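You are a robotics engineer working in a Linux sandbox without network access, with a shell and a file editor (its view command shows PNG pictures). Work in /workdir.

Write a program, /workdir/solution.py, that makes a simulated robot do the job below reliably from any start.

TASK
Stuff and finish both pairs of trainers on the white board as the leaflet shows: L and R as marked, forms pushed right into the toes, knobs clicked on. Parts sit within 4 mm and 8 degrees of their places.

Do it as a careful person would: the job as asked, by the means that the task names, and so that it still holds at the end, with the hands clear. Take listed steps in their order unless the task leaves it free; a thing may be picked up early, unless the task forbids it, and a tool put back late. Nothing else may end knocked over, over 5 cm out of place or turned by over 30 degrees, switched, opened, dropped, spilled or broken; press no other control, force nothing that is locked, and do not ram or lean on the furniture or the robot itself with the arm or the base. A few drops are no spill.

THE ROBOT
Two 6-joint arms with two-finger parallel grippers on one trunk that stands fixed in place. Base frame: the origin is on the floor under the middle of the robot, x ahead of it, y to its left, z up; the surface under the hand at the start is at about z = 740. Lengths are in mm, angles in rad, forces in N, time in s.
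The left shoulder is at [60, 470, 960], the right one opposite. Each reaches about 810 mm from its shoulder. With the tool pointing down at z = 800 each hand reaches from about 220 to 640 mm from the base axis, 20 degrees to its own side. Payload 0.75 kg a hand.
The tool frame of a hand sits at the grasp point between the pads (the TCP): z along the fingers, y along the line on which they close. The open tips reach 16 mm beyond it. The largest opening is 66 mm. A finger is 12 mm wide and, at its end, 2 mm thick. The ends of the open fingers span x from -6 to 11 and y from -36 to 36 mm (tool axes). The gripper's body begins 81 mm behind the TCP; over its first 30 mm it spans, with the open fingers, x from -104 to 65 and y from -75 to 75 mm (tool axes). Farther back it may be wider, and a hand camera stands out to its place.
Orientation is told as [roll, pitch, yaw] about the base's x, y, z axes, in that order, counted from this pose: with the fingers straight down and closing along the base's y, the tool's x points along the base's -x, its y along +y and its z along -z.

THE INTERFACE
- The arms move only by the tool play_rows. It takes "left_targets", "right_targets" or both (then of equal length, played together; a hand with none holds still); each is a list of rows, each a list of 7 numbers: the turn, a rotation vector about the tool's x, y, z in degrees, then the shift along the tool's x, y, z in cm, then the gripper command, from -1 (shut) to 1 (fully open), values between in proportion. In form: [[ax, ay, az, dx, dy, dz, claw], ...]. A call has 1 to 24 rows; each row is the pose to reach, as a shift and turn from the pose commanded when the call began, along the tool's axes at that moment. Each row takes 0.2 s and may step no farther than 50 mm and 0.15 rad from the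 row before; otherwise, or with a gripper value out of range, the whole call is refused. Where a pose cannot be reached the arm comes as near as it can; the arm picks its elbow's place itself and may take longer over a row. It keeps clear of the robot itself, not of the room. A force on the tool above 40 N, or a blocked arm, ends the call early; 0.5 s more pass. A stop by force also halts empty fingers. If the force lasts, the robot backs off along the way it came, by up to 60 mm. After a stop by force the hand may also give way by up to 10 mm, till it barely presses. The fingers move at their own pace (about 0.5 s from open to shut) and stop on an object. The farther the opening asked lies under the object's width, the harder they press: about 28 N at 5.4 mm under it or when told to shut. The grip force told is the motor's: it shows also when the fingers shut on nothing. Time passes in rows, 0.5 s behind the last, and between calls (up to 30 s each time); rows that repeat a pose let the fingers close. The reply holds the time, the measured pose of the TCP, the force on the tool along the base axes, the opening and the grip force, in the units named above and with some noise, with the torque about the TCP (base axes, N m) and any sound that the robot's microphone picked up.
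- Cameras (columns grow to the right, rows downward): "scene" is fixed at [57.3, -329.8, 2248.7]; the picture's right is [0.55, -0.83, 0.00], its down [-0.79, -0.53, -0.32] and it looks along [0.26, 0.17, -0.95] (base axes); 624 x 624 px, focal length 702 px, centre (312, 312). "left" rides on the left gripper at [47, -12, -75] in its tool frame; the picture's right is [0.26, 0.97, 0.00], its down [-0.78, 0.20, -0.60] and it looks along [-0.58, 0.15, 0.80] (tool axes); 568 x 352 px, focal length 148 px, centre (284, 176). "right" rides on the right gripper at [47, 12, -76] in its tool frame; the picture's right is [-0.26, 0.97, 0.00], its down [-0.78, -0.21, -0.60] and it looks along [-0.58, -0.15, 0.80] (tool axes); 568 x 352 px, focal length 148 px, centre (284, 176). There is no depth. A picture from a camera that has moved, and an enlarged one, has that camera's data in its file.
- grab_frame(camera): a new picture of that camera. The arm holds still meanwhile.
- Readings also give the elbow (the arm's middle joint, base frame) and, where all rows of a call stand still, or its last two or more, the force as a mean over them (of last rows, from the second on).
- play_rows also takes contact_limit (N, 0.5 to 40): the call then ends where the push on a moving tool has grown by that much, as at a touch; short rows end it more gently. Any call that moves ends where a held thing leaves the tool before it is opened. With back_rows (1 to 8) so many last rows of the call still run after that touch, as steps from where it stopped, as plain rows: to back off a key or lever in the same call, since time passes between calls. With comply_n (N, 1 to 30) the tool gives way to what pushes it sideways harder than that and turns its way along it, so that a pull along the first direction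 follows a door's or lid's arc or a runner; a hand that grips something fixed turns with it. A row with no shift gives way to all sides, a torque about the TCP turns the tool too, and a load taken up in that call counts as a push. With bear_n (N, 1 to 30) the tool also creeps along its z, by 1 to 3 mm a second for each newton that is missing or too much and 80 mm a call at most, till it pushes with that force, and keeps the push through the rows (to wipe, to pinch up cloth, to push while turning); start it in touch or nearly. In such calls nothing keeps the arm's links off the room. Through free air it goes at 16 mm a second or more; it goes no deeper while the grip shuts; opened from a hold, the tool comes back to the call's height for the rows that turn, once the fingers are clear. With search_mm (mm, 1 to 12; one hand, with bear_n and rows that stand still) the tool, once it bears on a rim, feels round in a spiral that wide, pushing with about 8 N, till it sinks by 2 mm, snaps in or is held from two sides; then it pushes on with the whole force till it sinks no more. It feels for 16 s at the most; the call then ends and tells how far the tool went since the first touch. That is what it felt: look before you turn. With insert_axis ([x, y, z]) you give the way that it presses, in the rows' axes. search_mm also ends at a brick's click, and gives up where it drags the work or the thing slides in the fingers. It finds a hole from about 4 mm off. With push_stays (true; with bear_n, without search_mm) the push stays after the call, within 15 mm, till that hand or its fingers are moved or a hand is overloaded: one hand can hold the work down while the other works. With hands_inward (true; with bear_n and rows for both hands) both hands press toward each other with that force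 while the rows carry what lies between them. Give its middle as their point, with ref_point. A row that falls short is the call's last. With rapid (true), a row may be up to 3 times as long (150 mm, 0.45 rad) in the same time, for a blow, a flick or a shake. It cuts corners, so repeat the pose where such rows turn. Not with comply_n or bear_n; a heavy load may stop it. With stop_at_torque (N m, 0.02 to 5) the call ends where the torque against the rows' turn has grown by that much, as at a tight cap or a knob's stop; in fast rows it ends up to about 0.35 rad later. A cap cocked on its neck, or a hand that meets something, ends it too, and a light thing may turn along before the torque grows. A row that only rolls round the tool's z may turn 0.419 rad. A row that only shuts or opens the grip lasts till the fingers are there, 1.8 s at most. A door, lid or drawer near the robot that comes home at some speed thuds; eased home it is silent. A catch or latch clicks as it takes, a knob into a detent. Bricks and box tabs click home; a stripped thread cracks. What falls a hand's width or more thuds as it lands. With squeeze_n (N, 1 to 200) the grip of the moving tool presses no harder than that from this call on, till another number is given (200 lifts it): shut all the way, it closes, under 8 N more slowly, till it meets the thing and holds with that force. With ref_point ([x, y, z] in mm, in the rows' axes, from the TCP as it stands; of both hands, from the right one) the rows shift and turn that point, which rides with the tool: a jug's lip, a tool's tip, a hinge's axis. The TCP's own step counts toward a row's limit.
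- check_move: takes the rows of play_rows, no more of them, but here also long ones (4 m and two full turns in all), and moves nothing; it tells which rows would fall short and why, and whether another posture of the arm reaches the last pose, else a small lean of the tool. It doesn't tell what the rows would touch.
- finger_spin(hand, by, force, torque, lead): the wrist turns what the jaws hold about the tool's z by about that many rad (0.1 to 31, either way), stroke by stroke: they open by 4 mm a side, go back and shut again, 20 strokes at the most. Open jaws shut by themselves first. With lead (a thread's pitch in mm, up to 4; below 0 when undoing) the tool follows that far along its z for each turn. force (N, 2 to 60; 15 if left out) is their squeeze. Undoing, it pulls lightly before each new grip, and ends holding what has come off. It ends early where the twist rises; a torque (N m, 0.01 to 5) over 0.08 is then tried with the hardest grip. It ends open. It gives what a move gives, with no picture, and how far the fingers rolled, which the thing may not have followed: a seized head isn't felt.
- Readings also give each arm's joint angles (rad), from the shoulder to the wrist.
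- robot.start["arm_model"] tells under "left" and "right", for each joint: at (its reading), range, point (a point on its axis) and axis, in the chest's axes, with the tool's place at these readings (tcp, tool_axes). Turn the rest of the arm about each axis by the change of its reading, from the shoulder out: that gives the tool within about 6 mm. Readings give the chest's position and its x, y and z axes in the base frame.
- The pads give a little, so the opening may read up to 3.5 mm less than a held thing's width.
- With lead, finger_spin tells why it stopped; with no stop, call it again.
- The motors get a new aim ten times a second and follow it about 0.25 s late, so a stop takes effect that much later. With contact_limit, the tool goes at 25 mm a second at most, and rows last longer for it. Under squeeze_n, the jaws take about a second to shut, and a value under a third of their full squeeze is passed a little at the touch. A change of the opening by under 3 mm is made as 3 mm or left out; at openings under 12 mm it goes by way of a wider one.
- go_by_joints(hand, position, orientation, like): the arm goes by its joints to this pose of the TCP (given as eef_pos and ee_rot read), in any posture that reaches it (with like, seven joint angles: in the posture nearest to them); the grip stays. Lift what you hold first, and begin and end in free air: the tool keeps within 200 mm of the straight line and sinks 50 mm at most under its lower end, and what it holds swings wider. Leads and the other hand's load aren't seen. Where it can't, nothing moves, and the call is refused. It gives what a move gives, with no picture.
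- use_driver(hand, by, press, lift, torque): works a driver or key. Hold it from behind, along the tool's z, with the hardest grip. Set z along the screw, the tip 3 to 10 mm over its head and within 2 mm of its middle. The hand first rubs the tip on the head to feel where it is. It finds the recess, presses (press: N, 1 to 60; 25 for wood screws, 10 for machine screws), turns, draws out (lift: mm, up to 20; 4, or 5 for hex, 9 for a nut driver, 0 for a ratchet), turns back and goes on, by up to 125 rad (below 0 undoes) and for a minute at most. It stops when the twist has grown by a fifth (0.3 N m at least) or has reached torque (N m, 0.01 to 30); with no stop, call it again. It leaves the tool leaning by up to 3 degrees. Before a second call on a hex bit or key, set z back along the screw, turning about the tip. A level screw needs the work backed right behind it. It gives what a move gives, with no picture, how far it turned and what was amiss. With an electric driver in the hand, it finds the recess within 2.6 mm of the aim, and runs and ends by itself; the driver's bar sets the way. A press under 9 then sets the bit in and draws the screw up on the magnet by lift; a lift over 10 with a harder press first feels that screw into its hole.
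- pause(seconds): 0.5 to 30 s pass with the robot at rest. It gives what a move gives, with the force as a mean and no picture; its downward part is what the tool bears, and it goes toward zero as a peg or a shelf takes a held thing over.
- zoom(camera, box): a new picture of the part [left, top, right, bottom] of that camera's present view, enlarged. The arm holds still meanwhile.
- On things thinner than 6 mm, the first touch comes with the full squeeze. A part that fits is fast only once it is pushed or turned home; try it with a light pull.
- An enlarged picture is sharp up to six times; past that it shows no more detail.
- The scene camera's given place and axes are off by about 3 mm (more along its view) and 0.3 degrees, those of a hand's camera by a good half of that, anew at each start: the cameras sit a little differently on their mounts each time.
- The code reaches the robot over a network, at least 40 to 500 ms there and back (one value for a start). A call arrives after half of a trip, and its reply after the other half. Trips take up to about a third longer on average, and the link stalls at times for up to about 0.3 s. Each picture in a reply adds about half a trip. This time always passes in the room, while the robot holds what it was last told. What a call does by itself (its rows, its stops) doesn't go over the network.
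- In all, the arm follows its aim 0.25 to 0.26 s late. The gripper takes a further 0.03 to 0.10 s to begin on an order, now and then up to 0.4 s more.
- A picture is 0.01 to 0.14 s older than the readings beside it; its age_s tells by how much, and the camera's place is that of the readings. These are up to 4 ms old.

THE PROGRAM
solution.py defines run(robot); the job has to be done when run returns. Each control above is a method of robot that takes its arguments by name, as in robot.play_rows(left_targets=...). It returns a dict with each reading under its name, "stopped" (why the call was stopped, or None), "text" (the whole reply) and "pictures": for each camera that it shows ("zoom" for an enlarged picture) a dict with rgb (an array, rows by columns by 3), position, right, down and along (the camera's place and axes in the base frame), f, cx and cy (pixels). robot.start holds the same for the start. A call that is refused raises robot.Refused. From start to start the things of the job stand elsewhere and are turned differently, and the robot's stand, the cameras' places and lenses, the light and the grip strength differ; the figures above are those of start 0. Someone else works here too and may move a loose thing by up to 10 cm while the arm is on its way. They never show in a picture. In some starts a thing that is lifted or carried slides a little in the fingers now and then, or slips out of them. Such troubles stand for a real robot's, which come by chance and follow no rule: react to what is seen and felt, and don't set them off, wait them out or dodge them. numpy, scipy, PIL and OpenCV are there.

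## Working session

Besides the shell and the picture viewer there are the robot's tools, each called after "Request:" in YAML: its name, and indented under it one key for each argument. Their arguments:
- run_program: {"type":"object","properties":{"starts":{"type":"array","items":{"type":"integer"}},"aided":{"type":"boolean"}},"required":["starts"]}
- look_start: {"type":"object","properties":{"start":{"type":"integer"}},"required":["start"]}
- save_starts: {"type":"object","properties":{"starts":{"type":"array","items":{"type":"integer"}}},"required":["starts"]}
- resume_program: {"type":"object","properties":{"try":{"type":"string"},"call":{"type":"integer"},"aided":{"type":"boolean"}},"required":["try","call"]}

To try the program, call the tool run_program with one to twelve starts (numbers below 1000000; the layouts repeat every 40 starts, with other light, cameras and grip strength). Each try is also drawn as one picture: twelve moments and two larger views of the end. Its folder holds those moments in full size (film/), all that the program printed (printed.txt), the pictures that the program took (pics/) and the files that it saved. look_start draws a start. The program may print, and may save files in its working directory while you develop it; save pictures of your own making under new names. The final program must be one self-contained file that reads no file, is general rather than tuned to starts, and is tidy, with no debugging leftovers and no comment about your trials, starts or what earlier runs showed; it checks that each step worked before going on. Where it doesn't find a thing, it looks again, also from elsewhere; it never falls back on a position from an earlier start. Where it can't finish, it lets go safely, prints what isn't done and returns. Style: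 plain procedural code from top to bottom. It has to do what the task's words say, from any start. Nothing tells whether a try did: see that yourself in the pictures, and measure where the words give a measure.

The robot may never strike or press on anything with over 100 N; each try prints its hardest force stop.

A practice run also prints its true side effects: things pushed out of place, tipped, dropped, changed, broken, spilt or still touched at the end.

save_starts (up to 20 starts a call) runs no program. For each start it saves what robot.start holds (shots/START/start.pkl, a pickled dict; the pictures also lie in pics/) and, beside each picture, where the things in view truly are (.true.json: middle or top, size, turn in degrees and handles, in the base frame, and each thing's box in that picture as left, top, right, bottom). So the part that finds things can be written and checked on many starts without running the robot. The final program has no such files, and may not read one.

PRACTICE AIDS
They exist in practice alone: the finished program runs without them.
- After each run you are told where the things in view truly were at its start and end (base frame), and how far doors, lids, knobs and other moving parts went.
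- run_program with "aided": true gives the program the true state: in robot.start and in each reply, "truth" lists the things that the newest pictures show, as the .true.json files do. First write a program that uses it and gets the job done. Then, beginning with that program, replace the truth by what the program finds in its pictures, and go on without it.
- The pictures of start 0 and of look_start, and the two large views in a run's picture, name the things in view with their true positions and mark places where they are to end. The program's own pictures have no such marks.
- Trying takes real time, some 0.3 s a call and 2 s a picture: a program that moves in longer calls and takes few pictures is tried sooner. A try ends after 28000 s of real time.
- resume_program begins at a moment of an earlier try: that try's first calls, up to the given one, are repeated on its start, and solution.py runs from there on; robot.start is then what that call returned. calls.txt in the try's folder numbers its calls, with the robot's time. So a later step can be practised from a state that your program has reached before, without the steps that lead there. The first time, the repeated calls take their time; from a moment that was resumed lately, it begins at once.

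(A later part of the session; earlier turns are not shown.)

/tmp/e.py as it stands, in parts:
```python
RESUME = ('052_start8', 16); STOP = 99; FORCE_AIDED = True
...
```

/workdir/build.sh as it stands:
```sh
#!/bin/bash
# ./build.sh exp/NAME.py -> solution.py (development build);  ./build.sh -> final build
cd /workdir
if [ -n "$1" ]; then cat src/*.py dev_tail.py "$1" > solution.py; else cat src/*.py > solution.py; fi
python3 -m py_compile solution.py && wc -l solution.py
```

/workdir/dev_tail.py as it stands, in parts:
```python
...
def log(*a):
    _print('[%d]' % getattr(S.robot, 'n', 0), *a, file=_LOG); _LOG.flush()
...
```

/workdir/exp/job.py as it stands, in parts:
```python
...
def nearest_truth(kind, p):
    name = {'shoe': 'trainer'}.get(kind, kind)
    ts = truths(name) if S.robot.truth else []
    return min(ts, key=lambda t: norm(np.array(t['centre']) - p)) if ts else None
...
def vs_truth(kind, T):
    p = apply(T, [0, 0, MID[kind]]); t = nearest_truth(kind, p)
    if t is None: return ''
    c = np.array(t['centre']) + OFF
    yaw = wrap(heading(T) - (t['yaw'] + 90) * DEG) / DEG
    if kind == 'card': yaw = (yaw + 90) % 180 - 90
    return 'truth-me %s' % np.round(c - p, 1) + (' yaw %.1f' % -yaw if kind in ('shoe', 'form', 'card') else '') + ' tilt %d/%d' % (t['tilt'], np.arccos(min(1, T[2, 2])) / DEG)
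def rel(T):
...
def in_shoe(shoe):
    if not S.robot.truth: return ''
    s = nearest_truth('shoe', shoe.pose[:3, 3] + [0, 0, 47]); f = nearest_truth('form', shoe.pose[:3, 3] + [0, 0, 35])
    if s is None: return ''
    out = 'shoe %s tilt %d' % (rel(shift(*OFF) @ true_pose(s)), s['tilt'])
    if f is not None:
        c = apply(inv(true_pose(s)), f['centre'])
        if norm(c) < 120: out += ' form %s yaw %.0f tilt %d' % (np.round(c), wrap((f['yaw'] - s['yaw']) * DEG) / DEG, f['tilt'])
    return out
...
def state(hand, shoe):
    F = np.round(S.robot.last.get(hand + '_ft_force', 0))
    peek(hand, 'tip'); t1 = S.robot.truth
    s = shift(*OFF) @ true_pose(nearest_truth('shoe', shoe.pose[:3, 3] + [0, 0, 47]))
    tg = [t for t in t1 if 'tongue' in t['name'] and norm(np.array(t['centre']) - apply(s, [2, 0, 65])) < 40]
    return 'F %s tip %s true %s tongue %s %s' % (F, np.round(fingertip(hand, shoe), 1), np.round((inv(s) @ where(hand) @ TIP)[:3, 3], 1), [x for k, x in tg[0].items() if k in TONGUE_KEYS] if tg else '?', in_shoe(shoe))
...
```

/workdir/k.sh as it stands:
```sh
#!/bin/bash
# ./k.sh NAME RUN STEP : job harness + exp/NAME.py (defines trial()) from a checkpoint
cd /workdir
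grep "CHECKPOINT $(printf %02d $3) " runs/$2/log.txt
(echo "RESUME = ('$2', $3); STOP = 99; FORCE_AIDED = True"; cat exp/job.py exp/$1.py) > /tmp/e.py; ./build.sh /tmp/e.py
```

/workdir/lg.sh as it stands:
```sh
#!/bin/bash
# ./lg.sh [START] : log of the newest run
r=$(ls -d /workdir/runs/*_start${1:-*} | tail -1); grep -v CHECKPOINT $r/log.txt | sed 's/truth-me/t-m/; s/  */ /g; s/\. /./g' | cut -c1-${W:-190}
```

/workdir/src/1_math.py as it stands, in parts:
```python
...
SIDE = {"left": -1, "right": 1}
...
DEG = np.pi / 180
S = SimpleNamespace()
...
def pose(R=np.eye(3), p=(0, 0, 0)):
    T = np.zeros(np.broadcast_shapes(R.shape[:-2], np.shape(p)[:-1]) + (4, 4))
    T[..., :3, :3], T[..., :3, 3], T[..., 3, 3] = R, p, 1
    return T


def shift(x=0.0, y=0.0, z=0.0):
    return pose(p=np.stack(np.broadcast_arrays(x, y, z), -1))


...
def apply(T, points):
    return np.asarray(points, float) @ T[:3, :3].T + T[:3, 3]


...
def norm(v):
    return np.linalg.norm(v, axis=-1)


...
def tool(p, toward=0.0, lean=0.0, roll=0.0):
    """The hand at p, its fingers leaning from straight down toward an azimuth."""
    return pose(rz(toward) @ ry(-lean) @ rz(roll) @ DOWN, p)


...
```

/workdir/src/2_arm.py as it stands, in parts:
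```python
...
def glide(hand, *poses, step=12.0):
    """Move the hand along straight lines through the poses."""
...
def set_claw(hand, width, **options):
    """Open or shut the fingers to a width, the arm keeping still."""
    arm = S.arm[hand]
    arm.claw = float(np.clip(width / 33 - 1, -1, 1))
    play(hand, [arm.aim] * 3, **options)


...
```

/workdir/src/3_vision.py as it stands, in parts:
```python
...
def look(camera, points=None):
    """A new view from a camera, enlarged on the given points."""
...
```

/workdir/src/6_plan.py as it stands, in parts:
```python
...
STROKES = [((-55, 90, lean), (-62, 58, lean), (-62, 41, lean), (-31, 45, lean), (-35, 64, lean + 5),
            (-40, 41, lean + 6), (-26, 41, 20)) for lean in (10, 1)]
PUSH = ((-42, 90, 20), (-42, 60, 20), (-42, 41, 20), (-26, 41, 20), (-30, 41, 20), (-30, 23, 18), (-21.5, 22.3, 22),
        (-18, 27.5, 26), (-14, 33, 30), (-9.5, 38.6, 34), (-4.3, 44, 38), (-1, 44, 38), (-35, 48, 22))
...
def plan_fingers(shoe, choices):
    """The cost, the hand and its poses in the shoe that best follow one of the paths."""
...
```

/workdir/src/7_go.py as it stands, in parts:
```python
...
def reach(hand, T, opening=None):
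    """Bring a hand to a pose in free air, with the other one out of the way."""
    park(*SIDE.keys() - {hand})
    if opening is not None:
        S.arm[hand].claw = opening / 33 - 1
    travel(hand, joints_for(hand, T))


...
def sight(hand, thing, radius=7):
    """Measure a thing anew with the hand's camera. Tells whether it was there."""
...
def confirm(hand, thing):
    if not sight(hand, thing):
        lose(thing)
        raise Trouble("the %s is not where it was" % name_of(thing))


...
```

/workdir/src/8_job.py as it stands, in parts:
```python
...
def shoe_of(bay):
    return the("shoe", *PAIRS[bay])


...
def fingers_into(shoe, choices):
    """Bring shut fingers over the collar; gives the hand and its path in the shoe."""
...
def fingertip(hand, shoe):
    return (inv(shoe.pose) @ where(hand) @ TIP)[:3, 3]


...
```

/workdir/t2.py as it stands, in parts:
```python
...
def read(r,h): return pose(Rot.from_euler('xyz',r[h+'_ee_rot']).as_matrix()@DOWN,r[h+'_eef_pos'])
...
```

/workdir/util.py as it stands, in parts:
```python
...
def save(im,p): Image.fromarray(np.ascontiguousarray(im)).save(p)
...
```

```bash
cd /workdir && sed -i "/wrapped('fingertip'/d" exp/job.py; ./lg.sh 8 | grep -Ev "^\[[0-9]+\] tip"
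```

```text
[382] fingers 0.0 right [0.0.0.]
[384] sight orange L shoe True 95/109 (10.1 -46.1 8.0 @-2.4) moved [ 0.6 -0.4] t-m [-0.2 -0.8 -0.] yaw 0.4 tilt 0/0
[387] sight orange L shoe True 71/77 (9.7 -46.1 8.0 @-2.5) moved [-0.4 -0.] t-m [ 0.2 -0.8 -0.] yaw 0.4 tilt 0/0
[390] arc F [12.19.-7.] tip [-5.3 1.1 45.3] true [-5.5 1.9 45.3] tongue [21.9] shoe (9.9 -47.0 8.0 @-2.1) tilt 0 form [36.98.35.] yaw 2 tilt 0
[392] (-11, 44, 37) F [10.14.-7.] tip [-12.1 1.44.] true [-12.3 1.9 44.] tongue [10.5] shoe (9.9 -47.0 8.0 @-2.1) tilt 0 form [36.98.35.] yaw 2 tilt 0
[394] (-5, 43, 38) F [-12.-17.5.] tip [-7.8 1.2 42.5] true [-8.1.9 43.5] tongue [13.7] shoe (9.9 -47.0 7.0 @-3.1) tilt 1 form [34.99.36.] yaw 3 tilt 0
[396] (-1, 43, 38) F [-12.-12.5.] tip [-5.5 2.6 42.1] true [-6.7 3.3 43.1] tongue [16.5] shoe (10.9 -47.0 7.0 @-3.1) tilt 1 form [33.99.36.] yaw 3 tilt 0
[398] (1.5, 43, 38) F [-16.-19.4.] tip [-5.2 4.42.1] true [-6.4 4.6 43.1] tongue [16.7] shoe (10.9 -47.0 7.0 @-3.1) tilt 1 form [33.99.36.] yaw 3 tilt 0
[400] (-11, 44, 37) F [13.18.-7.] tip [-11.9 -0.1 43.3] true [-12.2 0.6 43.3] tongue [9.5] shoe (9.9 -47.0 8.0 @-3.1) tilt 0 form [34.99.35.] yaw 3 tilt 0
[402] (-5, 42, 38) F [-12.-16.4.] tip [-6.1 1.3 41.5] true [-7.3 1.9 42.5] tongue [15.6] shoe (10.9 -47.0 7.0 @-3.1) tilt 0 form [33.99.36.] yaw 3 tilt 0
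[404] (-1, 42, 38) F [-15.-18.4.] tip [-4.7 3.9 41.8] true [-6.4.6 42.8] tongue [16.8] shoe (10.9 -47.0 7.0 @-3.1) tilt 0 form [33.99.36.] yaw 3 tilt 0
[406] (2, 42, 38) F [-17.-17.5.] tip [-4.8 5.1 41.1] true [-6.1 5.8 42.1] tongue [16.4] shoe (10.9 -47.0 7.0 @-3.1) tilt 0 form [33.99.36.] yaw 3 tilt 0
[408] (5, 42, 38) F [-9.-1.5.] tip [-4.5 7.41.6] true [-5.8 7.7 42.6] tongue [16.8] shoe (10.9 -47.0 7.0 @-3.1) tilt 0 form [33.99.36.] yaw 3 tilt 0
[410] (-11, 44, 37) F [13.19.-7.] tip [-10.0.4 44.7] true [-11.2 1.44.7] tongue [12.4] shoe (10.9 -47.0 8.0 @-3.1) tilt 0 form [33.99.35.] yaw 3 tilt 0
[412] out F [-2.-2.-7.] tip [-42.4 -0.1 91.] true [-43.6 0.2 91.] tongue [2.5] shoe (10.9 -47.0 8.0 @-3.1) tilt 0
```

```bash
cd /workdir && ls runs/052_start0/film runs/052_start0 | head -40; python3 - <<'EOF'
from PIL import Image
im=Image.open('/workdir/runs/052_start0/film.png').crop((230,720,410,860)).resize((1260,980),Image.NEAREST); im.save('/workdir/w/a.png')
EOF
```

```text
runs/052_start0:
calls.txt
ck_01.pkl
ck_02.pkl
ck_03.pkl
ck_04.pkl
ck_05.pkl
ck_06.pkl
ck_07.pkl
ck_08.pkl
ck_09.pkl
ck_10.pkl
ck_11.pkl
ck_12.pkl
ck_13.pkl
ck_14.pkl
ck_15.pkl
ck_16.pkl
ck_17.pkl
ck_18.pkl
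ck_19.pkl
ck_20.pkl
ck_21.pkl
ck_22.pkl
ck_23.pkl
ck_24.pkl
ck_25.pkl
ck_26.pkl
ck_27.pkl
ck_28.pkl
ck_29.pkl
ck_30.pkl
ck_31.pkl
ck_32.pkl
film
film.png
log.txt
pics
printed.txt
solution.py
```

View /workdir/w/a.png

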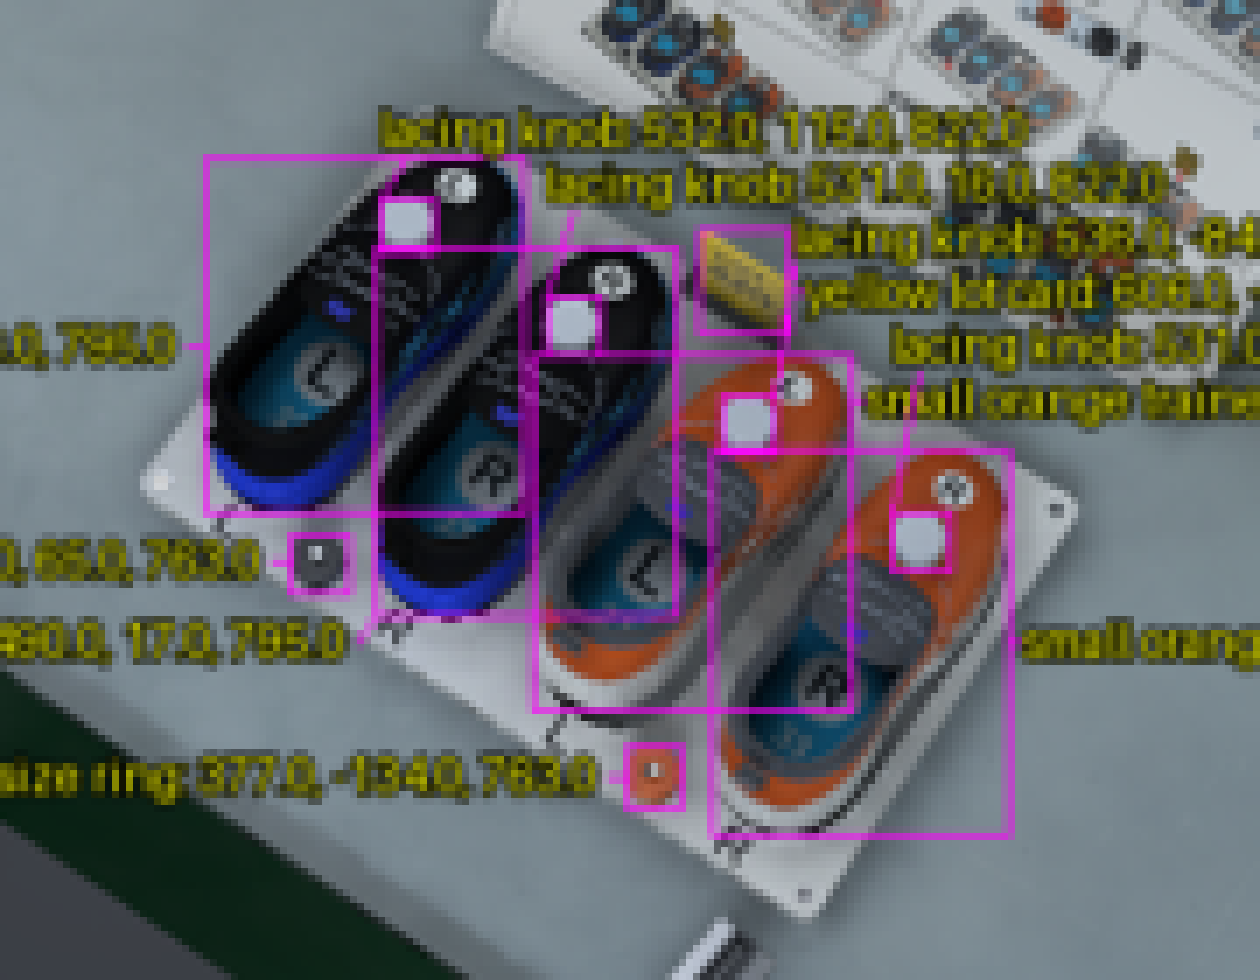

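```bash
cd /workdir && ls w | head -80; ls runs | head -8; ls runs/00[1-3]*/pics | head -60
```

```text
F0.pkl
a.png
all0.png
all1.png
b.png
boards.pkl
fingers.pkl
fit4.png
fit9.png
fits.pkl
formhull.pkl
layouts.pkl
leaf2.png
leaf3.png
leaf4.png
leaf5.png
sc.pkl
shoeviews.pkl
shoeviews2.pkl
views.pkl
002_start0
003_start0
004_start16
004_start4
005_start6
006_start4
006_start9
007_start0
runs/002_start0/pics:
000_left.json
000_left.png
000_right.json
000_right.png
000_scene.json
000_scene.png
001_zoom.json
001_zoom.png
002_zoom.json
002_zoom.png

runs/003_start0/pics:
000_left.json
000_left.png
000_right.json
000_right.png
000_scene.json
000_scene.png
001_zoom.json
001_zoom.png
002_zoom.json
002_zoom.png
003_zoom.json
003_zoom.png
004_zoom.json
004_zoom.png
005_zoom.json
005_zoom.png
006_zoom.json
006_zoom.png
007_zoom.json
007_zoom.png
008_zoom.json
008_zoom.png
```

```bash
cd /workdir && python3 -c "
from PIL import Image
for n in '2345': print(n, Image.open('w/leaf%s.png'%n).size)"
```

```text
2 (1000, 1000)
3 (1000, 1000)
4 (1000, 1000)
5 (1000, 1000)
```

View /workdir/w/leaf3.png

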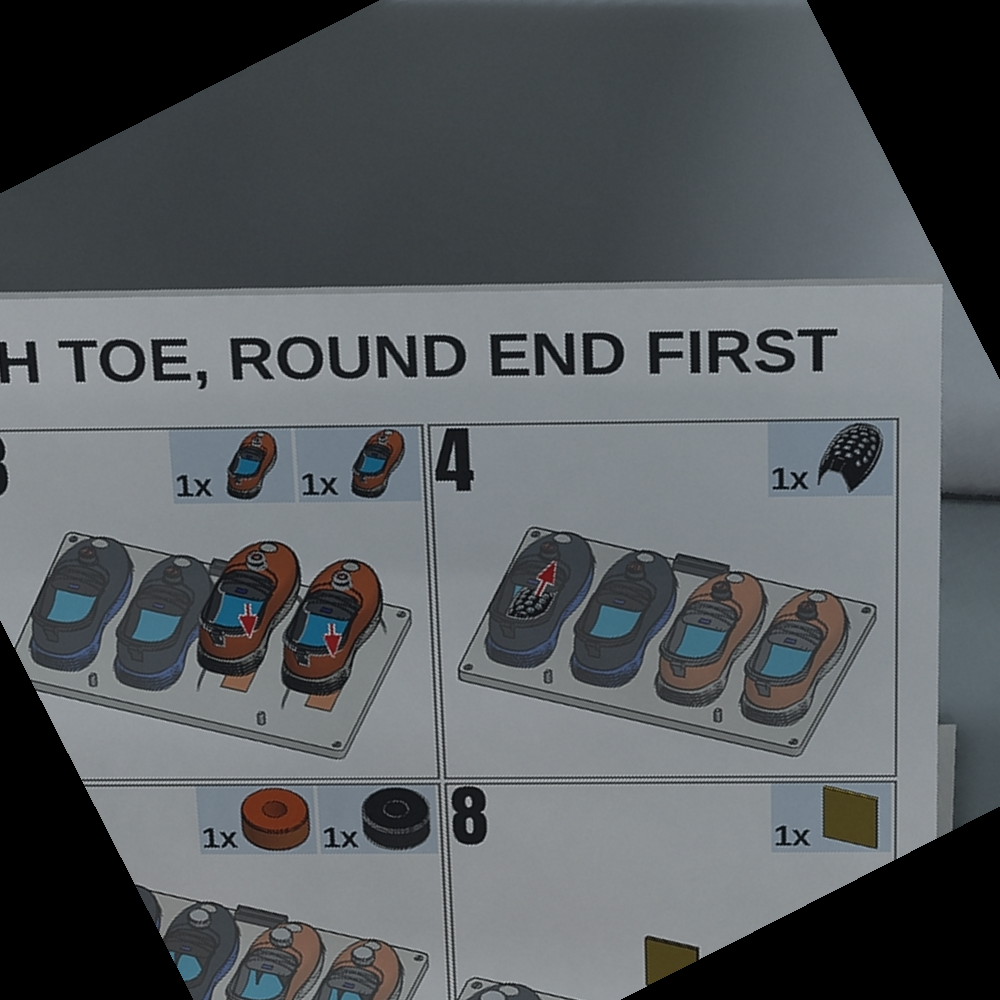

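```bash
cd /workdir && python3 -c "
from PIL import Image
a=Image.open('w/leaf4.png'); b=Image.open('w/leaf5.png'); im=Image.new('RGB',(1400,700)); im.paste(a.resize((700,700)),(0,0)); im.paste(b.resize((700,700)),(700,0)); im.save('w/a.png')"; grep -l -i leaf exp/*.py *.py
```

```text
exp/e23.py
solution.py
t20.py
```

View /workdir/w/a.png

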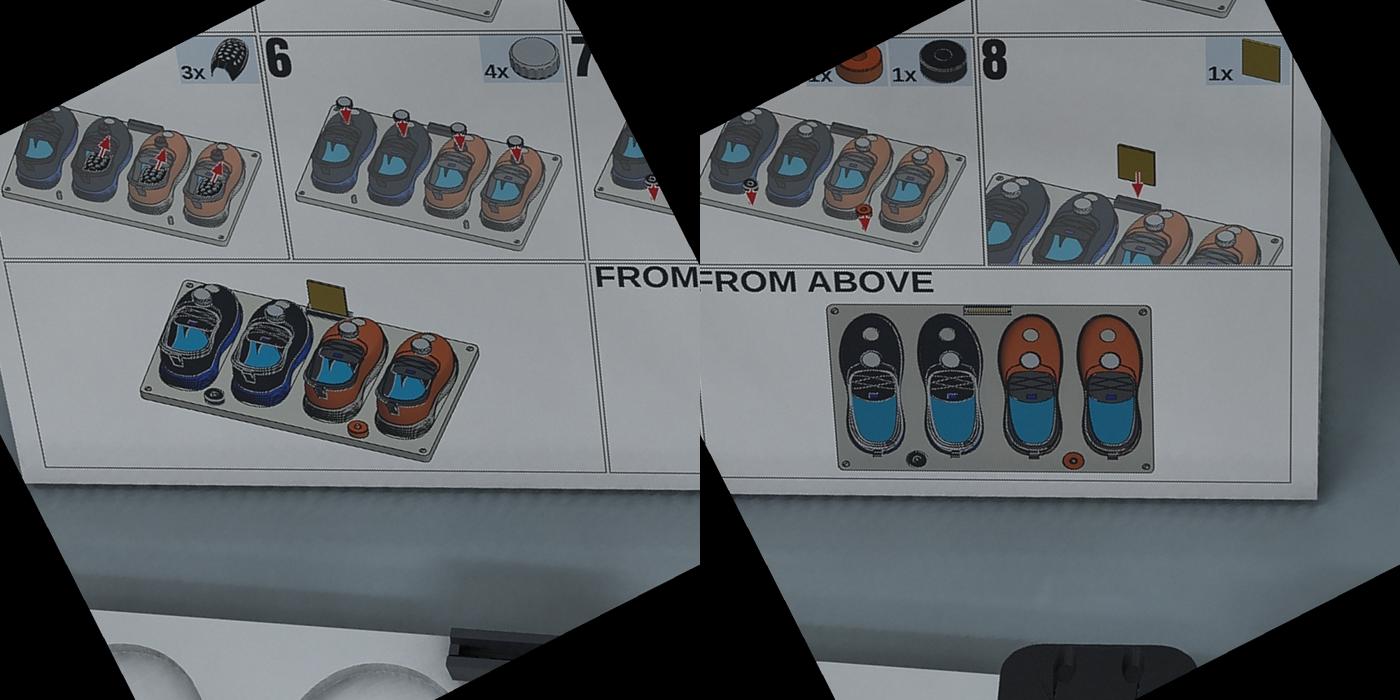

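```bash
cd /workdir && python3 -c "
from PIL import Image
a=Image.open('w/leaf4.png').crop((190,385,700,675)); a=a.resize((510*3,290*3),Image.BICUBIC)
import numpy as np
x=np.clip(np.asarray(a)*1.6,0,255).astype('uint8'); Image.fromarray(x).save('w/a.png')"; cat runs/003_start0/calls.txt | head -20
```

```text
1 0.1 s zoom
2 0.1 s zoom
3 0.2 s zoom
4 0.3 s zoom
5 0.4 s zoom
6 0.5 s zoom
7 0.6 s zoom
8 0.7 s zoom
```

View /workdir/w/a.png

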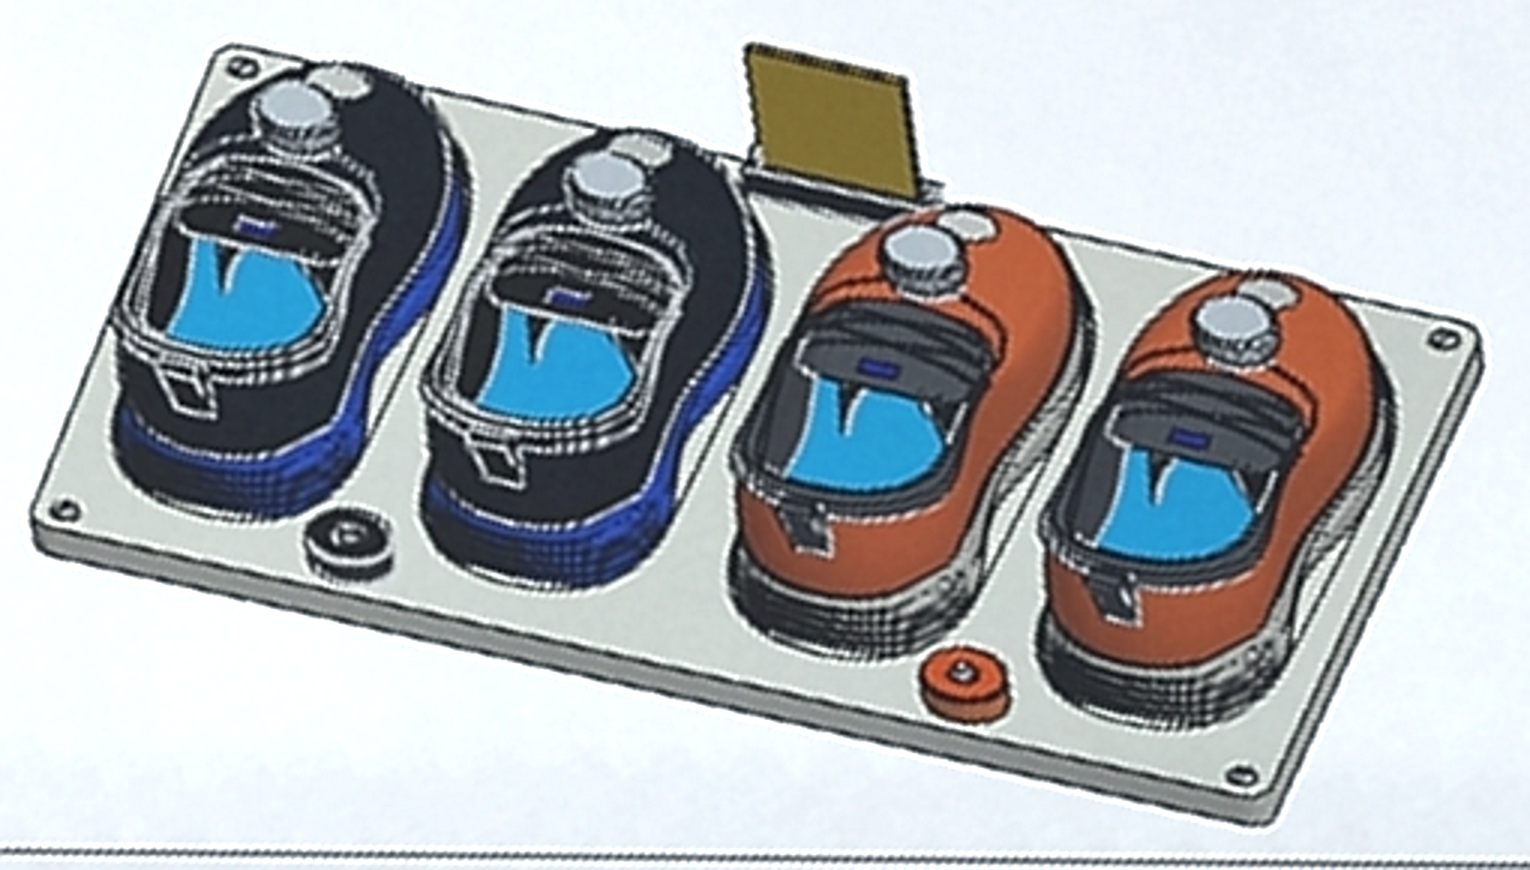

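```bash
cd /workdir && cat > t40.py <<'EOF'
import numpy as np
from scipy.optimize import least_squares
Y=[150,50,-50,-150]
P=[];U=[]
for y,u in zip(Y,[(293,104),(604,174),(921,246),(1232,317)]): P.append((44.7,y,87.5));U.append(u)
for y,u in zip(Y,[(254,228),(565,297),(877,368),(1188,438)]): P.append((-10.9,y,79.5));U.append(u)
for y,s,u in zip(Y,(-1,1,-1,1),[(340,80),(642,150),(968,222),(1270,293)]): P.append((82.9,y+1.6*s,61.9));U.append(u)
P+= [(-110,100,30),(-110,-100,30),(119,25,91),(119,-25,91)]; U+=[(347,536),(963,675),(750,45),(906,77)]
H=[(1,1),(1,-1),(-1,1),(-1,-1)]; HU=[(243,67),(1442,338),(64,510),(1240,775)]
P=np.array(P,float);U=np.array(U+HU,float)
def proj(x,P):
    M=np.r_[x[:11],1].reshape(3,4)*[[1],[1],[1]]; M=M.copy(); M[2,:3]*=1e-4
    q=np.c_[P,np.ones(len(P))]@M.T; return q[:,:2]/q[:,2:]
def res(x):
    Q=np.vstack([P,[(a*x[11],b*x[12],16) for a,b in H]]); return np.r_[(proj(x,Q)-U).ravel(),(x[11]-x[12]+74)*3]
r=least_squares(res,[0.8,-3.1,0,750,-1.9,-.7,-2,450,0,0,0,118,192]); print(r.x.round(2)); print(res(r.x)[:-1].reshape(-1,2).round(1).T)
for z in (27,30):
  for y,u in zip(Y,[(225,293),(533,363),(847,436),(1158,503)]):
    s=least_squares(lambda p:proj(r.x,np.array([[*p,z]]))[0]-u,[0,y]); print(z,'foot in shoe',(s.x-[3.3,y]).round(1))
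EOF
python3 t40.py
```

```text
[ 7.5000e-01 -3.1100e+00 -3.6000e-01  7.5331e+02 -1.9100e+00 -7.1000e-01
 -1.8300e+00  4.5428e+02 -8.7000e-01 -1.7000e-01 -1.0400e+00  1.1719e+02
  1.9150e+02]
[[ 0.7  4.3  0.7  2.1 -1.3  0.4  0.2 -0.1 -2.3  0.3 -2.  -1.5  0.1 -0.7
  -2.6 -0.8  1.7  1.3 -0.1 -0.6]
 [ 0.6  2.   1.1  0.9 -1.9 -0.2 -0.7 -0.4 -0.7 -1.6 -0.1 -2.4  0.5 -0.4
  -1.3  2.6  0.   1.1  1.1 -0.1]]
27 foot in shoe [-5.5 16.8]
27 foot in shoe [-5.7 17.8]
27 foot in shoe [-6.7 16.4]
27 foot in shoe [-5.2 16.3]
30 foot in shoe [-8.  15.8]
30 foot in shoe [-8.2 16.9]
30 foot in shoe [-9.2 15.4]
30 foot in shoe [-7.7 15.3]
```

```bash
cd /workdir
grep -h -E "STROKE|behind|level" runs/051_*/log.txt | sed 's/  */ /g' | cut -c1-150; for s in 0 4 8 9; do grep -h -E "dragged|AFTER" runs/052_start$s/log.txt | grep -A1 -E "form \[-3" | grep -v "^--" | sed 's/  */ /g' | cut -c1-110; done
```

```text
[214] STROKE [-59. -1. 51.] [-31. -2. 48.] shoe (3.3 150.4 8.0 @-0.1) tilt 0 form [-31. -1. 35.] yaw 1 tilt 0
[219] STROKE [-61. -2. 51.] [-30. -3. 49.] shoe (4.3 149.4 8.0 @-0.1) tilt 0 form [-25. -1. 35.] yaw 1 tilt 0
[224] STROKE [-60. -2. 51.] [-33. -5. 51.] shoe (10.3 148.4 8.0 @0.9) tilt 0 form [-21. -2. 35.] yaw 1 tilt 0
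[229] STROKE [-60. -2. 51.] [-33. -5. 51.] shoe (10.3 147.4 8.0 @0.9) tilt 0 form [-14. 0. 35.] yaw 1 tilt 0
[234] STROKE [-60. -0. 51.] [-32. -5. 51.] shoe (11.3 147.4 8.0 @0.9) tilt 0 form [-7. -1. 35.] yaw 2 tilt 0
[239] STROKE [-61. -1. 49.] [-35. -5. 51.] shoe (11.3 146.4 8.0 @0.9) tilt 0 form [15. -0. 35.] yaw 3 tilt 0
[242] behind F [ 3. -2. 7.] tip [-59.1 -0. 44. ] true [-59.5 0.9 44. ] tongue [0.5] shoe (11.3 146.4 8.0 @0.9) tilt 0 form [15. -0. 35.] yaw 3 tilt 0
[244] level F [ 0. -0. 5.] tip [-27. 0.9 40.3] true [-27.4 2.1 40.3] tongue [0.5] shoe (11.3 146.4 8.0 @0.9) tilt 0 form [29. -1. 35.] yaw 2 tilt 0
[204] AFTER shoe (5.4 147.7 8.0 @-0.1) tilt 0 form [-37. 2. 35.] yaw 0 tilt 0
[236] dragged shoe (10.4 147.6 7.0 @2.9) tilt 1 form [31. -3. 37.] yaw 1 tilt 1
[281] AFTER shoe (1.2 49.7 8.0 @-1.1) tilt 0 form [-37. -2. 35.] yaw 0 tilt 0
[318] dragged shoe (10.2 47.6 8.0 @2.9) tilt 0 form [30. -3. 35.] yaw 0 tilt 0
[368] AFTER shoe (5.0 -50.3 8.0 @-0.1) tilt 0 form [-36. 1. 35.] yaw 0 tilt 0
[400] dragged shoe (9.0 -47.3 8.0 @-1.1) tilt 0 form [30. 4. 35.] yaw 0 tilt 0
[445] AFTER shoe (3.8 -151.3 8.0 @0.9) tilt 0 form [-37. -0. 35.] yaw 1 tilt 0
[477] dragged shoe (9.8 -149.4 8.0 @0.9) tilt 0 form [29. 0. 35.] yaw 0 tilt 0
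[180] AFTER shoe (5.1 149.2 8.0 @0.9) tilt 0 form [-37. -0. 35.] yaw -1 tilt 0
[212] dragged shoe (9.1 147.2 8.0 @1.9) tilt 0 form [30. -3. 35.] yaw 0 tilt 0
[259] AFTER shoe (3.0 50.2 8.0 @-1.1) tilt 0 form [-35. -2. 35.] yaw 0 tilt 0
[291] dragged shoe (10.0 45.2 7.0 @1.9) tilt 1 form [30. -3. 37.] yaw 0 tilt 1
[362] AFTER shoe (2.8 -50.8 8.0 @-0.1) tilt 0 form [-38. 3. 35.] yaw 1 tilt 0
[399] dragged shoe (8.8 -46.8 8.0 @-2.1) tilt 0 form [29. 2. 35.] yaw 1 tilt 0
[447] AFTER shoe (4.6 -149.8 8.0 @-0.1) tilt 0 form [-37. 0. 35.] yaw 0 tilt 0
[479] dragged shoe (10.6 -147.8 8.0 @-2.1) tilt 0 form [30. 2. 35.] yaw 1 tilt 0
[156] AFTER shoe (3.1 149.0 8.0 @0.9) tilt 0 form [-35. -0. 35.] yaw -1 tilt 0
[188] dragged shoe (11.1 147.0 8.0 @1.9) tilt 0 form [31. -3. 35.] yaw 0 tilt 0
[271] AFTER shoe (4.0 51.0 8.0 @-1.1) tilt 0 form [-36. -2. 35.] yaw 0 tilt 0
[298] dragged shoe (9.0 50.0 8.0 @1.9) tilt 0 form [30. -2. 35.] yaw 0 tilt 0
[344] AFTER shoe (2.9 -49.0 8.0 @-1.1) tilt 0 form [-37. 1. 35.] yaw 0 tilt 0
[381] dragged shoe (9.9 -47.0 8.0 @-2.1) tilt 0 form [29. 4. 35.] yaw 0 tilt 0
[424] AFTER shoe (2.8 -150.0 8.0 @-0.1) tilt 0 form [-36. 0. 35.] yaw 1 tilt 0
[456] dragged shoe (9.8 -147.0 7.0 @-0.1) tilt 1 form [29. 2. 37.] yaw -1 tilt 1
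[220] AFTER shoe (4.0 149.7 8.0 @-1.1) tilt 0 form [-38. -1. 35.] yaw -2 tilt 0
[252] dragged shoe (11.0 145.7 8.0 @2.9) tilt 0 form [29. -4. 35.] yaw 0 tilt 0
[301] AFTER shoe (10.9 47.7 8.0 @1.9) tilt 0 form [-33. 0. 62.] yaw 0 tilt 38
[335] dragged shoe (10.9 49.7 8.0 @0.9) tilt 0 form [29. 1. 35.] yaw 0 tilt 0
[393] AFTER shoe (2.8 -52.3 8.0 @0.9) tilt 0 form [-37. 3. 35.] yaw -1 tilt 0
[425] dragged shoe (9.8 -49.3 8.0 @-1.1) tilt 0 form [30. 4. 35.] yaw 0 tilt 0
[469] AFTER shoe (5.7 -148.3 8.0 @-1.1) tilt 0 form [-37. -1. 35.] yaw 0 tilt 0
[500] dragged shoe (9.7 -146.3 8.0 @-1.1) tilt 1 form [32. 2. 35.] yaw -1 tilt 1
```

```bash
cd /workdir && python3 - <<'EOF'
p='exp/job.py'; s=open(p).read()
s=s.replace("if norm(c) < 120: out +=","if norm(c) < 120 and abs(c[1]) < 40: c[1] += {'L': -0.7, 'R': 0.7}[shoe.side]; out +=").replace("np.round(c), wrap","np.round(c, 1), wrap")
s=s.replace("f = nearest_truth('form', shoe.pose[:3, 3] + [0, 0, 35])","f = nearest_truth('form', apply(shoe.pose, [10, 0, 35]))")
open(p,'w').write(s)
EOF
cat > exp/f6.py <<'EOF'
OPEN = 12
def one(bay):
    shoe = shoe_of(bay); outer = 1 if shoe.side == 'L' else -1
    hand, (outside, over, down, ahead, up, *push) = fingers_into(shoe, STROKES)
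    aside = 3 * outer - 4 * SIDE[hand]
    for _ in range(16):
        glide(hand, shoe.pose @ over, step=9)
        glide(hand, shoe.pose @ down, step=4)
        a = fingertip(hand, shoe)
        if a[2] < 45: break
        glide(hand, shoe.pose @ shift(y=aside) @ ahead, step=16)
        b = fingertip(hand, shoe)
        glide(hand, shoe.pose @ up, step=8)
        sight(hand, shoe)
        log('STROKE %.1f' % aside, np.round(a), np.round(b), in_shoe(shoe))
        aside += np.clip(0.7 * (3 * outer - (b - a)[1]), -2, 2)
    glide(hand, shoe.pose @ over, step=9); set_claw(hand, OPEN); glide(hand, shoe.pose @ down, step=4)
    log('behind', S.arm[hand].width, state(hand, shoe))
    glide(hand, *shoe.pose @ push, step=4); log('level', state(hand, shoe))
    glide(hand, shoe.pose @ up, shoe.pose @ outside, step=8)
    steps = PUSH[:11] + ((-11, 44, 37), (-4.5, 42.5, 38), (-11, 44, 37), PUSH[-1])
    cost, hand, path, way = plan_fingers(shoe, [steps])
    reach(hand, shoe.pose @ path[0], OPEN); confirm(hand, shoe)
    glide(hand, *shoe.pose @ path[1:4], step=6)
    sight(hand, shoe)
    glide(hand, *shoe.pose @ path[4:6], step=3); log('low', state(hand, shoe))
    D = shoe.pose @ shift(y=-2 * outer)
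    glide(hand, shoe.pose @ path[6], *D @ path[7:10], step=3); log('arc', state(hand, shoe))
    glide(hand, *D @ path[10:12], step=3); log('back', state(hand, shoe))
    glide(hand, D @ path[12], step=3); log('deep', state(hand, shoe))
    glide(hand, *D @ path[[13, 14, 0]], step=6)
    reach(hand, shoe.pose @ tool((-60, 0, 116), 0., 15 * DEG), 66); look(hand); log('RESULT', in_shoe(shoe))
def trial():
    one((RESUME[1] - 6) // 4)
EOF
./k.sh f6 052_start8 7
```

```text
[156] CHECKPOINT 07 call 156 clock 294.2
1895 solution.py
```

Request:
resume_program:
  try: "052_start8"
  call: 156
  aided: true

```text
start 8: the program ran to its end; ended at 379 s after 53 calls; force stops 0; side effects: none; picture: runs/055_start8/film.png
truly, at the start (base frame, mm): small black trainer middle [527.0, -297.0, 787.0], turned -93.0 degrees; small shoe form middle [325.0, 417.0, 756.0], turned -136.0 degrees; small black trainer middle [523.0, 445.0, 787.0], turned -93.0 degrees; small shoe form middle [314.0, 283.0, 756.0], turned 167.0 degrees; small orange trainer middle [498.0, 274.0, 787.0], turned -81.0 degrees; small shoe form middle [344.0, -252.0, 756.0], turned 8.0 degrees; small orange trainer middle [565.0, -475.0, 787.0], turned 131.0 degrees; small shoe form middle [337.0, -443.0, 756.0], turned 0.0 degrees; black size ring middle [271.0, 72.0, 747.0], turned 27.0 degrees; orange size ring middle [262.0, -80.0, 747.0], turned -49.0 degrees; yellow lot card middle [300.0, -155.0, 782.0], turned 7.0 degrees; lacing knob middle [290.0, 196.0, 746.0], turned -88.0 degrees; lacing knob middle [290.0, 143.0, 746.0], turned -67.0 degrees; lacing knob middle [332.0, 74.0, 746.0], turned -53.0 degrees; lacing knob middle [332.0, -83.0, 746.0], turned -74.0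 degrees; small black left trainer tongue middle [529.0, -297.0, 805.0], turned to 0.0 degrees (shut -40.0, open 75.0)
truly, at the end (base frame, mm): small black trainer middle [497.0, 161.0, 795.0], turned -89.0 degrees; small shoe form middle [325.0, 417.0, 756.0], turned -136.0 degrees; small black trainer middle [491.0, 67.0, 795.0], turned -91.0 degrees; small shoe form middle [545.0, 159.0, 783.0], turned -88.0 degrees; small orange trainer middle [490.0, -34.0, 795.0], turned -91.0 degrees; small shoe form middle [344.0, -252.0, 756.0], turned 8.0 degrees; small orange trainer middle [489.0, -135.0, 795.0], turned -90.0 degrees; small shoe form middle [337.0, -443.0, 756.0], turned 0.0 degrees; black size ring middle [271.0, 72.0, 747.0], turned 27.0 degrees; orange size ring middle [262.0, -80.0, 747.0], turned -49.0 degrees; yellow lot card middle [300.0, -155.0, 782.0], turned 7.0 degrees; lacing knob middle [290.0, 196.0, 746.0], turned -88.0 degrees; lacing knob middle [290.0, 143.0, 746.0], turned -67.0 degrees; lacing knob middle [332.0, 74.0, 746.0], turned -53.0 degrees; lacing knob middle [332.0, -83.0, 746.0], turned -74.0 degrees; small black left trainer tongue middle [499.0, 162.0, 813.0], turned to 2.5 degrees (shut -40.0, open 75.0)
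truly, parts that move: small black left trainer tongue turns from -40 (shut) to 75 (open) degrees: 0 at the start, -0.6 to 52.5 on the way, 2.5 at the end; small black right trainer tongue turns from -40 (shut) to 75 (open) degrees: 0 at the start, 0 to 0.3 on the way, 0.2 at the end; small orange right trainer tongue turns from -40 (shut) to 75 (open) degrees: 0 at the start, 0 to 0.3 on the way, 0.3 at the end
```

```bash
cd /workdir && ./lg.sh 8 | grep -v "sight"
```

```text
[156] fingers 0.0 left [0.0.0.]
[164] STROKE 7.0 [-60.-1.51.] [-33.4.48.] shoe (4.1 148.0 8.0 @0.9) tilt 0 form [-31.-0.2 35.] yaw -1 tilt 0
[169] STROKE 5.1 [-61.-3.51.] [-32.2.50.] shoe (4.1 148.0 8.0 @0.9) tilt 0 form [-24.-0.3 35.] yaw -1 tilt 0
[174] STROKE 4.1 [-60.-2.51.] [-33.-1.51.] shoe (4.1 148.0 8.0 @1.9) tilt 0 form [-16.-1.1 35.] yaw -2 tilt 0
[179] STROKE 5.6 [-61.-2.51.] [-34.-0.51.] shoe (6.1 148.0 8.0 @1.9) tilt 0 form [-9.-1.4 35.] yaw -1 tilt 0
[184] STROKE 6.8 [-61.-2.50.] [-34.1.51.] shoe (11.1 147.0 8.0 @1.9) tilt 0 form [11.-1.1 35.] yaw -3 tilt 0
[190] behind 12.0 F [ 5.-4.7.] tip [-59.3 -0.1 44.6] true [-56.4 0.8 45.6] tongue [0.5] shoe (8.1 146.0 7.0 @0.9) tilt 1 form [11.0.1 37.] yaw -3 tilt 1
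[192] level F [ 2.-3.6.] tip [-26.2 -0.8 41.1] true [-24.2 -0.6 41.1] tongue [0.4] shoe (9.1 147.0 8.0 @0.9) tilt 0 form [33.-2.3 35.] yaw 0 tilt 0
[193] fingers 0.0 left [0.0.0.]
[199] low F [-12.11.13.] tip [-25.8 -1.3 32.] true [-26.1 0.1 32.] tongue [0.4] shoe (9.1 146.0 8.0 @0.9) tilt 0 form [33.-1.3 35.] yaw 0 tilt 0
[201] arc F [ 9.-9.-6.] tip [-9.5 -4.8 42.5] true [-10.8 -2.2 42.5] tongue [14.9] shoe (10.1 145.0 8.0 @1.9) tilt 0 form [46.-2.3 34.] yaw -1 tilt 0
[203] back F [ 10.-10.-8.] tip [-10.8 -3.3 45.] true [-11.1 -0.7 45.] tongue [11.4] shoe (9.1 145.0 8.0 @1.9) tilt 0 form [48.9 -3.4 35.] yaw 0 tilt 0
[205] deep F [-11.11.6.] tip [-5.6 -2.42.3] true [-6.9 -0.6 42.3] tongue [17.3] shoe (10.1 146.0 8.0 @0.9) tilt 0 form [49.-3.6 35.] yaw 2 tilt 1
[209] RESULT shoe (10.1 146.0 8.0 @0.9) tilt 0 form [48.-3.5 35.] yaw 1 tilt 0
```

```bash
cd /workdir
grep -v CHECKPOINT runs/052_start5/log.txt | sed 's/truth-me/t-m/; s/  */ /g; s/\. /./g' | awk '/STEP 14/{f=1} f' | cut -c1-170 | head -40; echo; grep -v CHECKPOINT runs/052_start11/log.txt | sed 's/truth-me/t-m/; s/  */ /g; s/\. /./g' | awk '/STEP 26/{f=1} f' | cut -c1-170 | head -24
```

```text
[400] STEP 14 put_form (2,) cpu 24
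[400] leg form cost 6.9 [('r', 4, '(-13.0 -54.9 80.9 @10.1)')]
[403] sight form True 22/32 (-135.9 -533.3 -0.0 @-109.6) moved [0.5 0.1] t-m [-2.3 -0.4 0.] yaw 0.4 tilt 0/0
[415] held width 55.2 q [0.82 0.93 0.64 0.07 1.27 0.81] t-m [ 0.7 -1.5 0.7] yaw -14.1 tilt 46/46
[417] let go dp [-5.1 4.4 3.7] dr [ 0.5 0.5 -0.3] 55.2
[420] AFTER shoe (10.6 -51.2 8.0 @-1.2) tilt 0 form [-48.0.54.] yaw -1 tilt 126
[420] STEP 15 drag_form (2,) cpu 25
[420] fingers 1.1 left [ 0.-12.-7.]
[425] sight orange L shoe True 38/62 (16.1 -50.1 6.7 @-0.7) moved [14.1 1.2] t-m [-1.4 -1.2 1.5] yaw -0.5 tilt 0/4
[427] tip [-57.-8.52.5]
[430] sight orange L shoe True 45/78 (19.9 -51.6 4.5 @-1.1) moved [ 3.8 -1.5] t-m [-3.-1.4 4.] yaw -0.1 tilt 0/7
[432] tip [-55.4 -10.1 54.3]
[435] sight orange L shoe False 20/98 (19.9 -51.6 4.5 @-1.1) moved [0.0.] t-m [-5.-1.4 4.] yaw 1.9 tilt 0/7
[437] tip [-55.6 -9.2 56.3]
[440] sight orange L shoe False 17/96 (19.9 -51.6 4.5 @-1.1) moved [0.0.] t-m [-5.-1.4 4.] yaw 1.9 tilt 0/7
[442] tip [-54.8 -9.9 56.2]
[445] sight orange L shoe False 18/98 (19.9 -51.6 4.5 @-1.1) moved [0.0.] t-m [-5.-1.4 4.] yaw 2.9 tilt 0/7
[447] tip [-55.5 -10.5 56.5]
[450] sight orange L shoe False 20/93 (19.9 -51.6 4.5 @-1.1) moved [0.0.] t-m [-5.-2.4 4.] yaw 2.9 tilt 0/7
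[452] tip [-55.3 -11.57.8]
[455] sight orange L shoe False 20/96 (19.9 -51.6 4.5 @-1.1) moved [0.0.] t-m [-5.-3.4 4.] yaw 3.9 tilt 0/7
[457] tip [-55.7 -10.6 55.9]
[460] sight orange L shoe False 30/96 (19.9 -51.6 4.5 @-1.1) moved [0.0.] t-m [-7.-2.4 4.] yaw 3.9 tilt 0/7
[462] tip [-55.3 -11.5 55.4]
[465] sight orange L shoe False 24/96 (19.9 -51.6 4.5 @-1.1) moved [0.0.] t-m [-8.-2.4 4.] yaw 3.9 tilt 0/7
[467] tip [-56.6 -10.9 56.8]
[470] sight orange L shoe False 21/93 (19.9 -51.6 4.5 @-1.1) moved [0.0.] t-m [-6.-2.4 4.] yaw 3.9 tilt 0/7
[472] tip [-55.9 -11.58.]
[475] sight orange L shoe False 24/93 (19.9 -51.6 4.5 @-1.1) moved [0.0.] t-m [-6.-3.4 4.] yaw 3.9 tilt 0/7
[477] tip [-55.7 -11.1 57.9]
[480] sight orange L shoe False 19/96 (19.9 -51.6 4.5 @-1.1) moved [0.0.] t-m [-5.-3.4 4.] yaw 3.9 tilt 0/7
[482] tip [-54.6 -10.2 57.8]
[485] sight orange L shoe False 20/104 (19.9 -51.6 4.5 @-1.1) moved [0.0.] t-m [-6.-3.4 4.] yaw 3.9 tilt 0/7
[487] tip [-55.2 -11.5 58.1]
[490] sight orange L shoe False 20/96 (19.9 -51.6 4.5 @-1.1) moved [0.0.] t-m [-6.-3.4 4.] yaw 3.9 tilt 0/7
[492] tip [-54.9 -10.1 57.3]
[495] sight orange L shoe False 24/95 (19.9 -51.6 4.5 @-1.1) moved [0.0.] t-m [-6.-3.4 4.] yaw 3.9 tilt 0/7
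[497] tip [-57.2 -11.3 58.7]
[500] sight orange L shoe False 20/96 (19.9 -51.6 4.5 @-1.1) moved [0.0.] t-m [-6.-5.4 4.] yaw 1.9 tilt 0/7
[502] tip [-55.5 -11.2 58.4]

[559] STEP 26 click_knob (2,) cpu 26
[559] leg knob cost 3.0 [('r', 113, '(43.3 -50.2 76.0 @150.1)')]
[564] sight knob False 22/48 (-199.4 -93.0 0.0 @-0.2) moved [0.0.] t-m [-0.9 0.2 0.2] tilt 0/0
[564] Trouble: the knob is not where it was
[564] RECOVER
[574] survey True (-437.6 42.0 -740.0 @-0.2) off [ 0.78 -5.93 0.]
[574] leg knob cost 3.0 [('r', 113, '(43.3 -50.2 76.0 @150.1)')]
[577] sight knob False 22/48 (-199.3 -92.9 0.0 @-0.2) moved [0.0.] t-m [-1.1 0.1 0.2] tilt 0/0
[577] Trouble: the knob is not where it was
[577] RECOVER
[587] survey True (-437.6 42.0 -740.0 @-0.2) off [ 0.78 -5.93 0.]
[587] leg knob cost 3.0 [('r', 123, '(43.3 -50.2 76.0 @135.1)')]
[590] sight knob False 18/48 (-199.3 -92.9 0.0 @-0.2) moved [0.0.] t-m [-1.1 0.1 0.2] tilt 0/0
[590] Trouble: the knob is not where it was
[590] RECOVER
[600] survey True (-437.6 42.0 -740.0 @-0.2) off [ 0.78 -5.93 0.]
[600] leg knob cost 3.0 [('r', 113, '(43.3 -50.2 76.0 @150.1)')]
[603] sight knob False 23/48 (-199.3 -92.9 0.0 @-0.2) moved [0.0.] t-m [-1.0.1 0.2] tilt 0/0
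[603] Trouble: the knob is not where it was
[603] RECOVER
[613] survey True (-437.6 42.0 -740.0 @-0.2) off [ 0.78 -5.93 0.]
[613] leg knob cost 3.0 [('r', 123, '(43.3 -50.2 76.0 @135.1)')]
[616] sight knob False 20/48 (-199.3 -92.9 0.0 @-0.2) moved [0.0.] t-m [-1.0.1 0.2] tilt 0/0
[616] Trouble: the knob is not where it was
```

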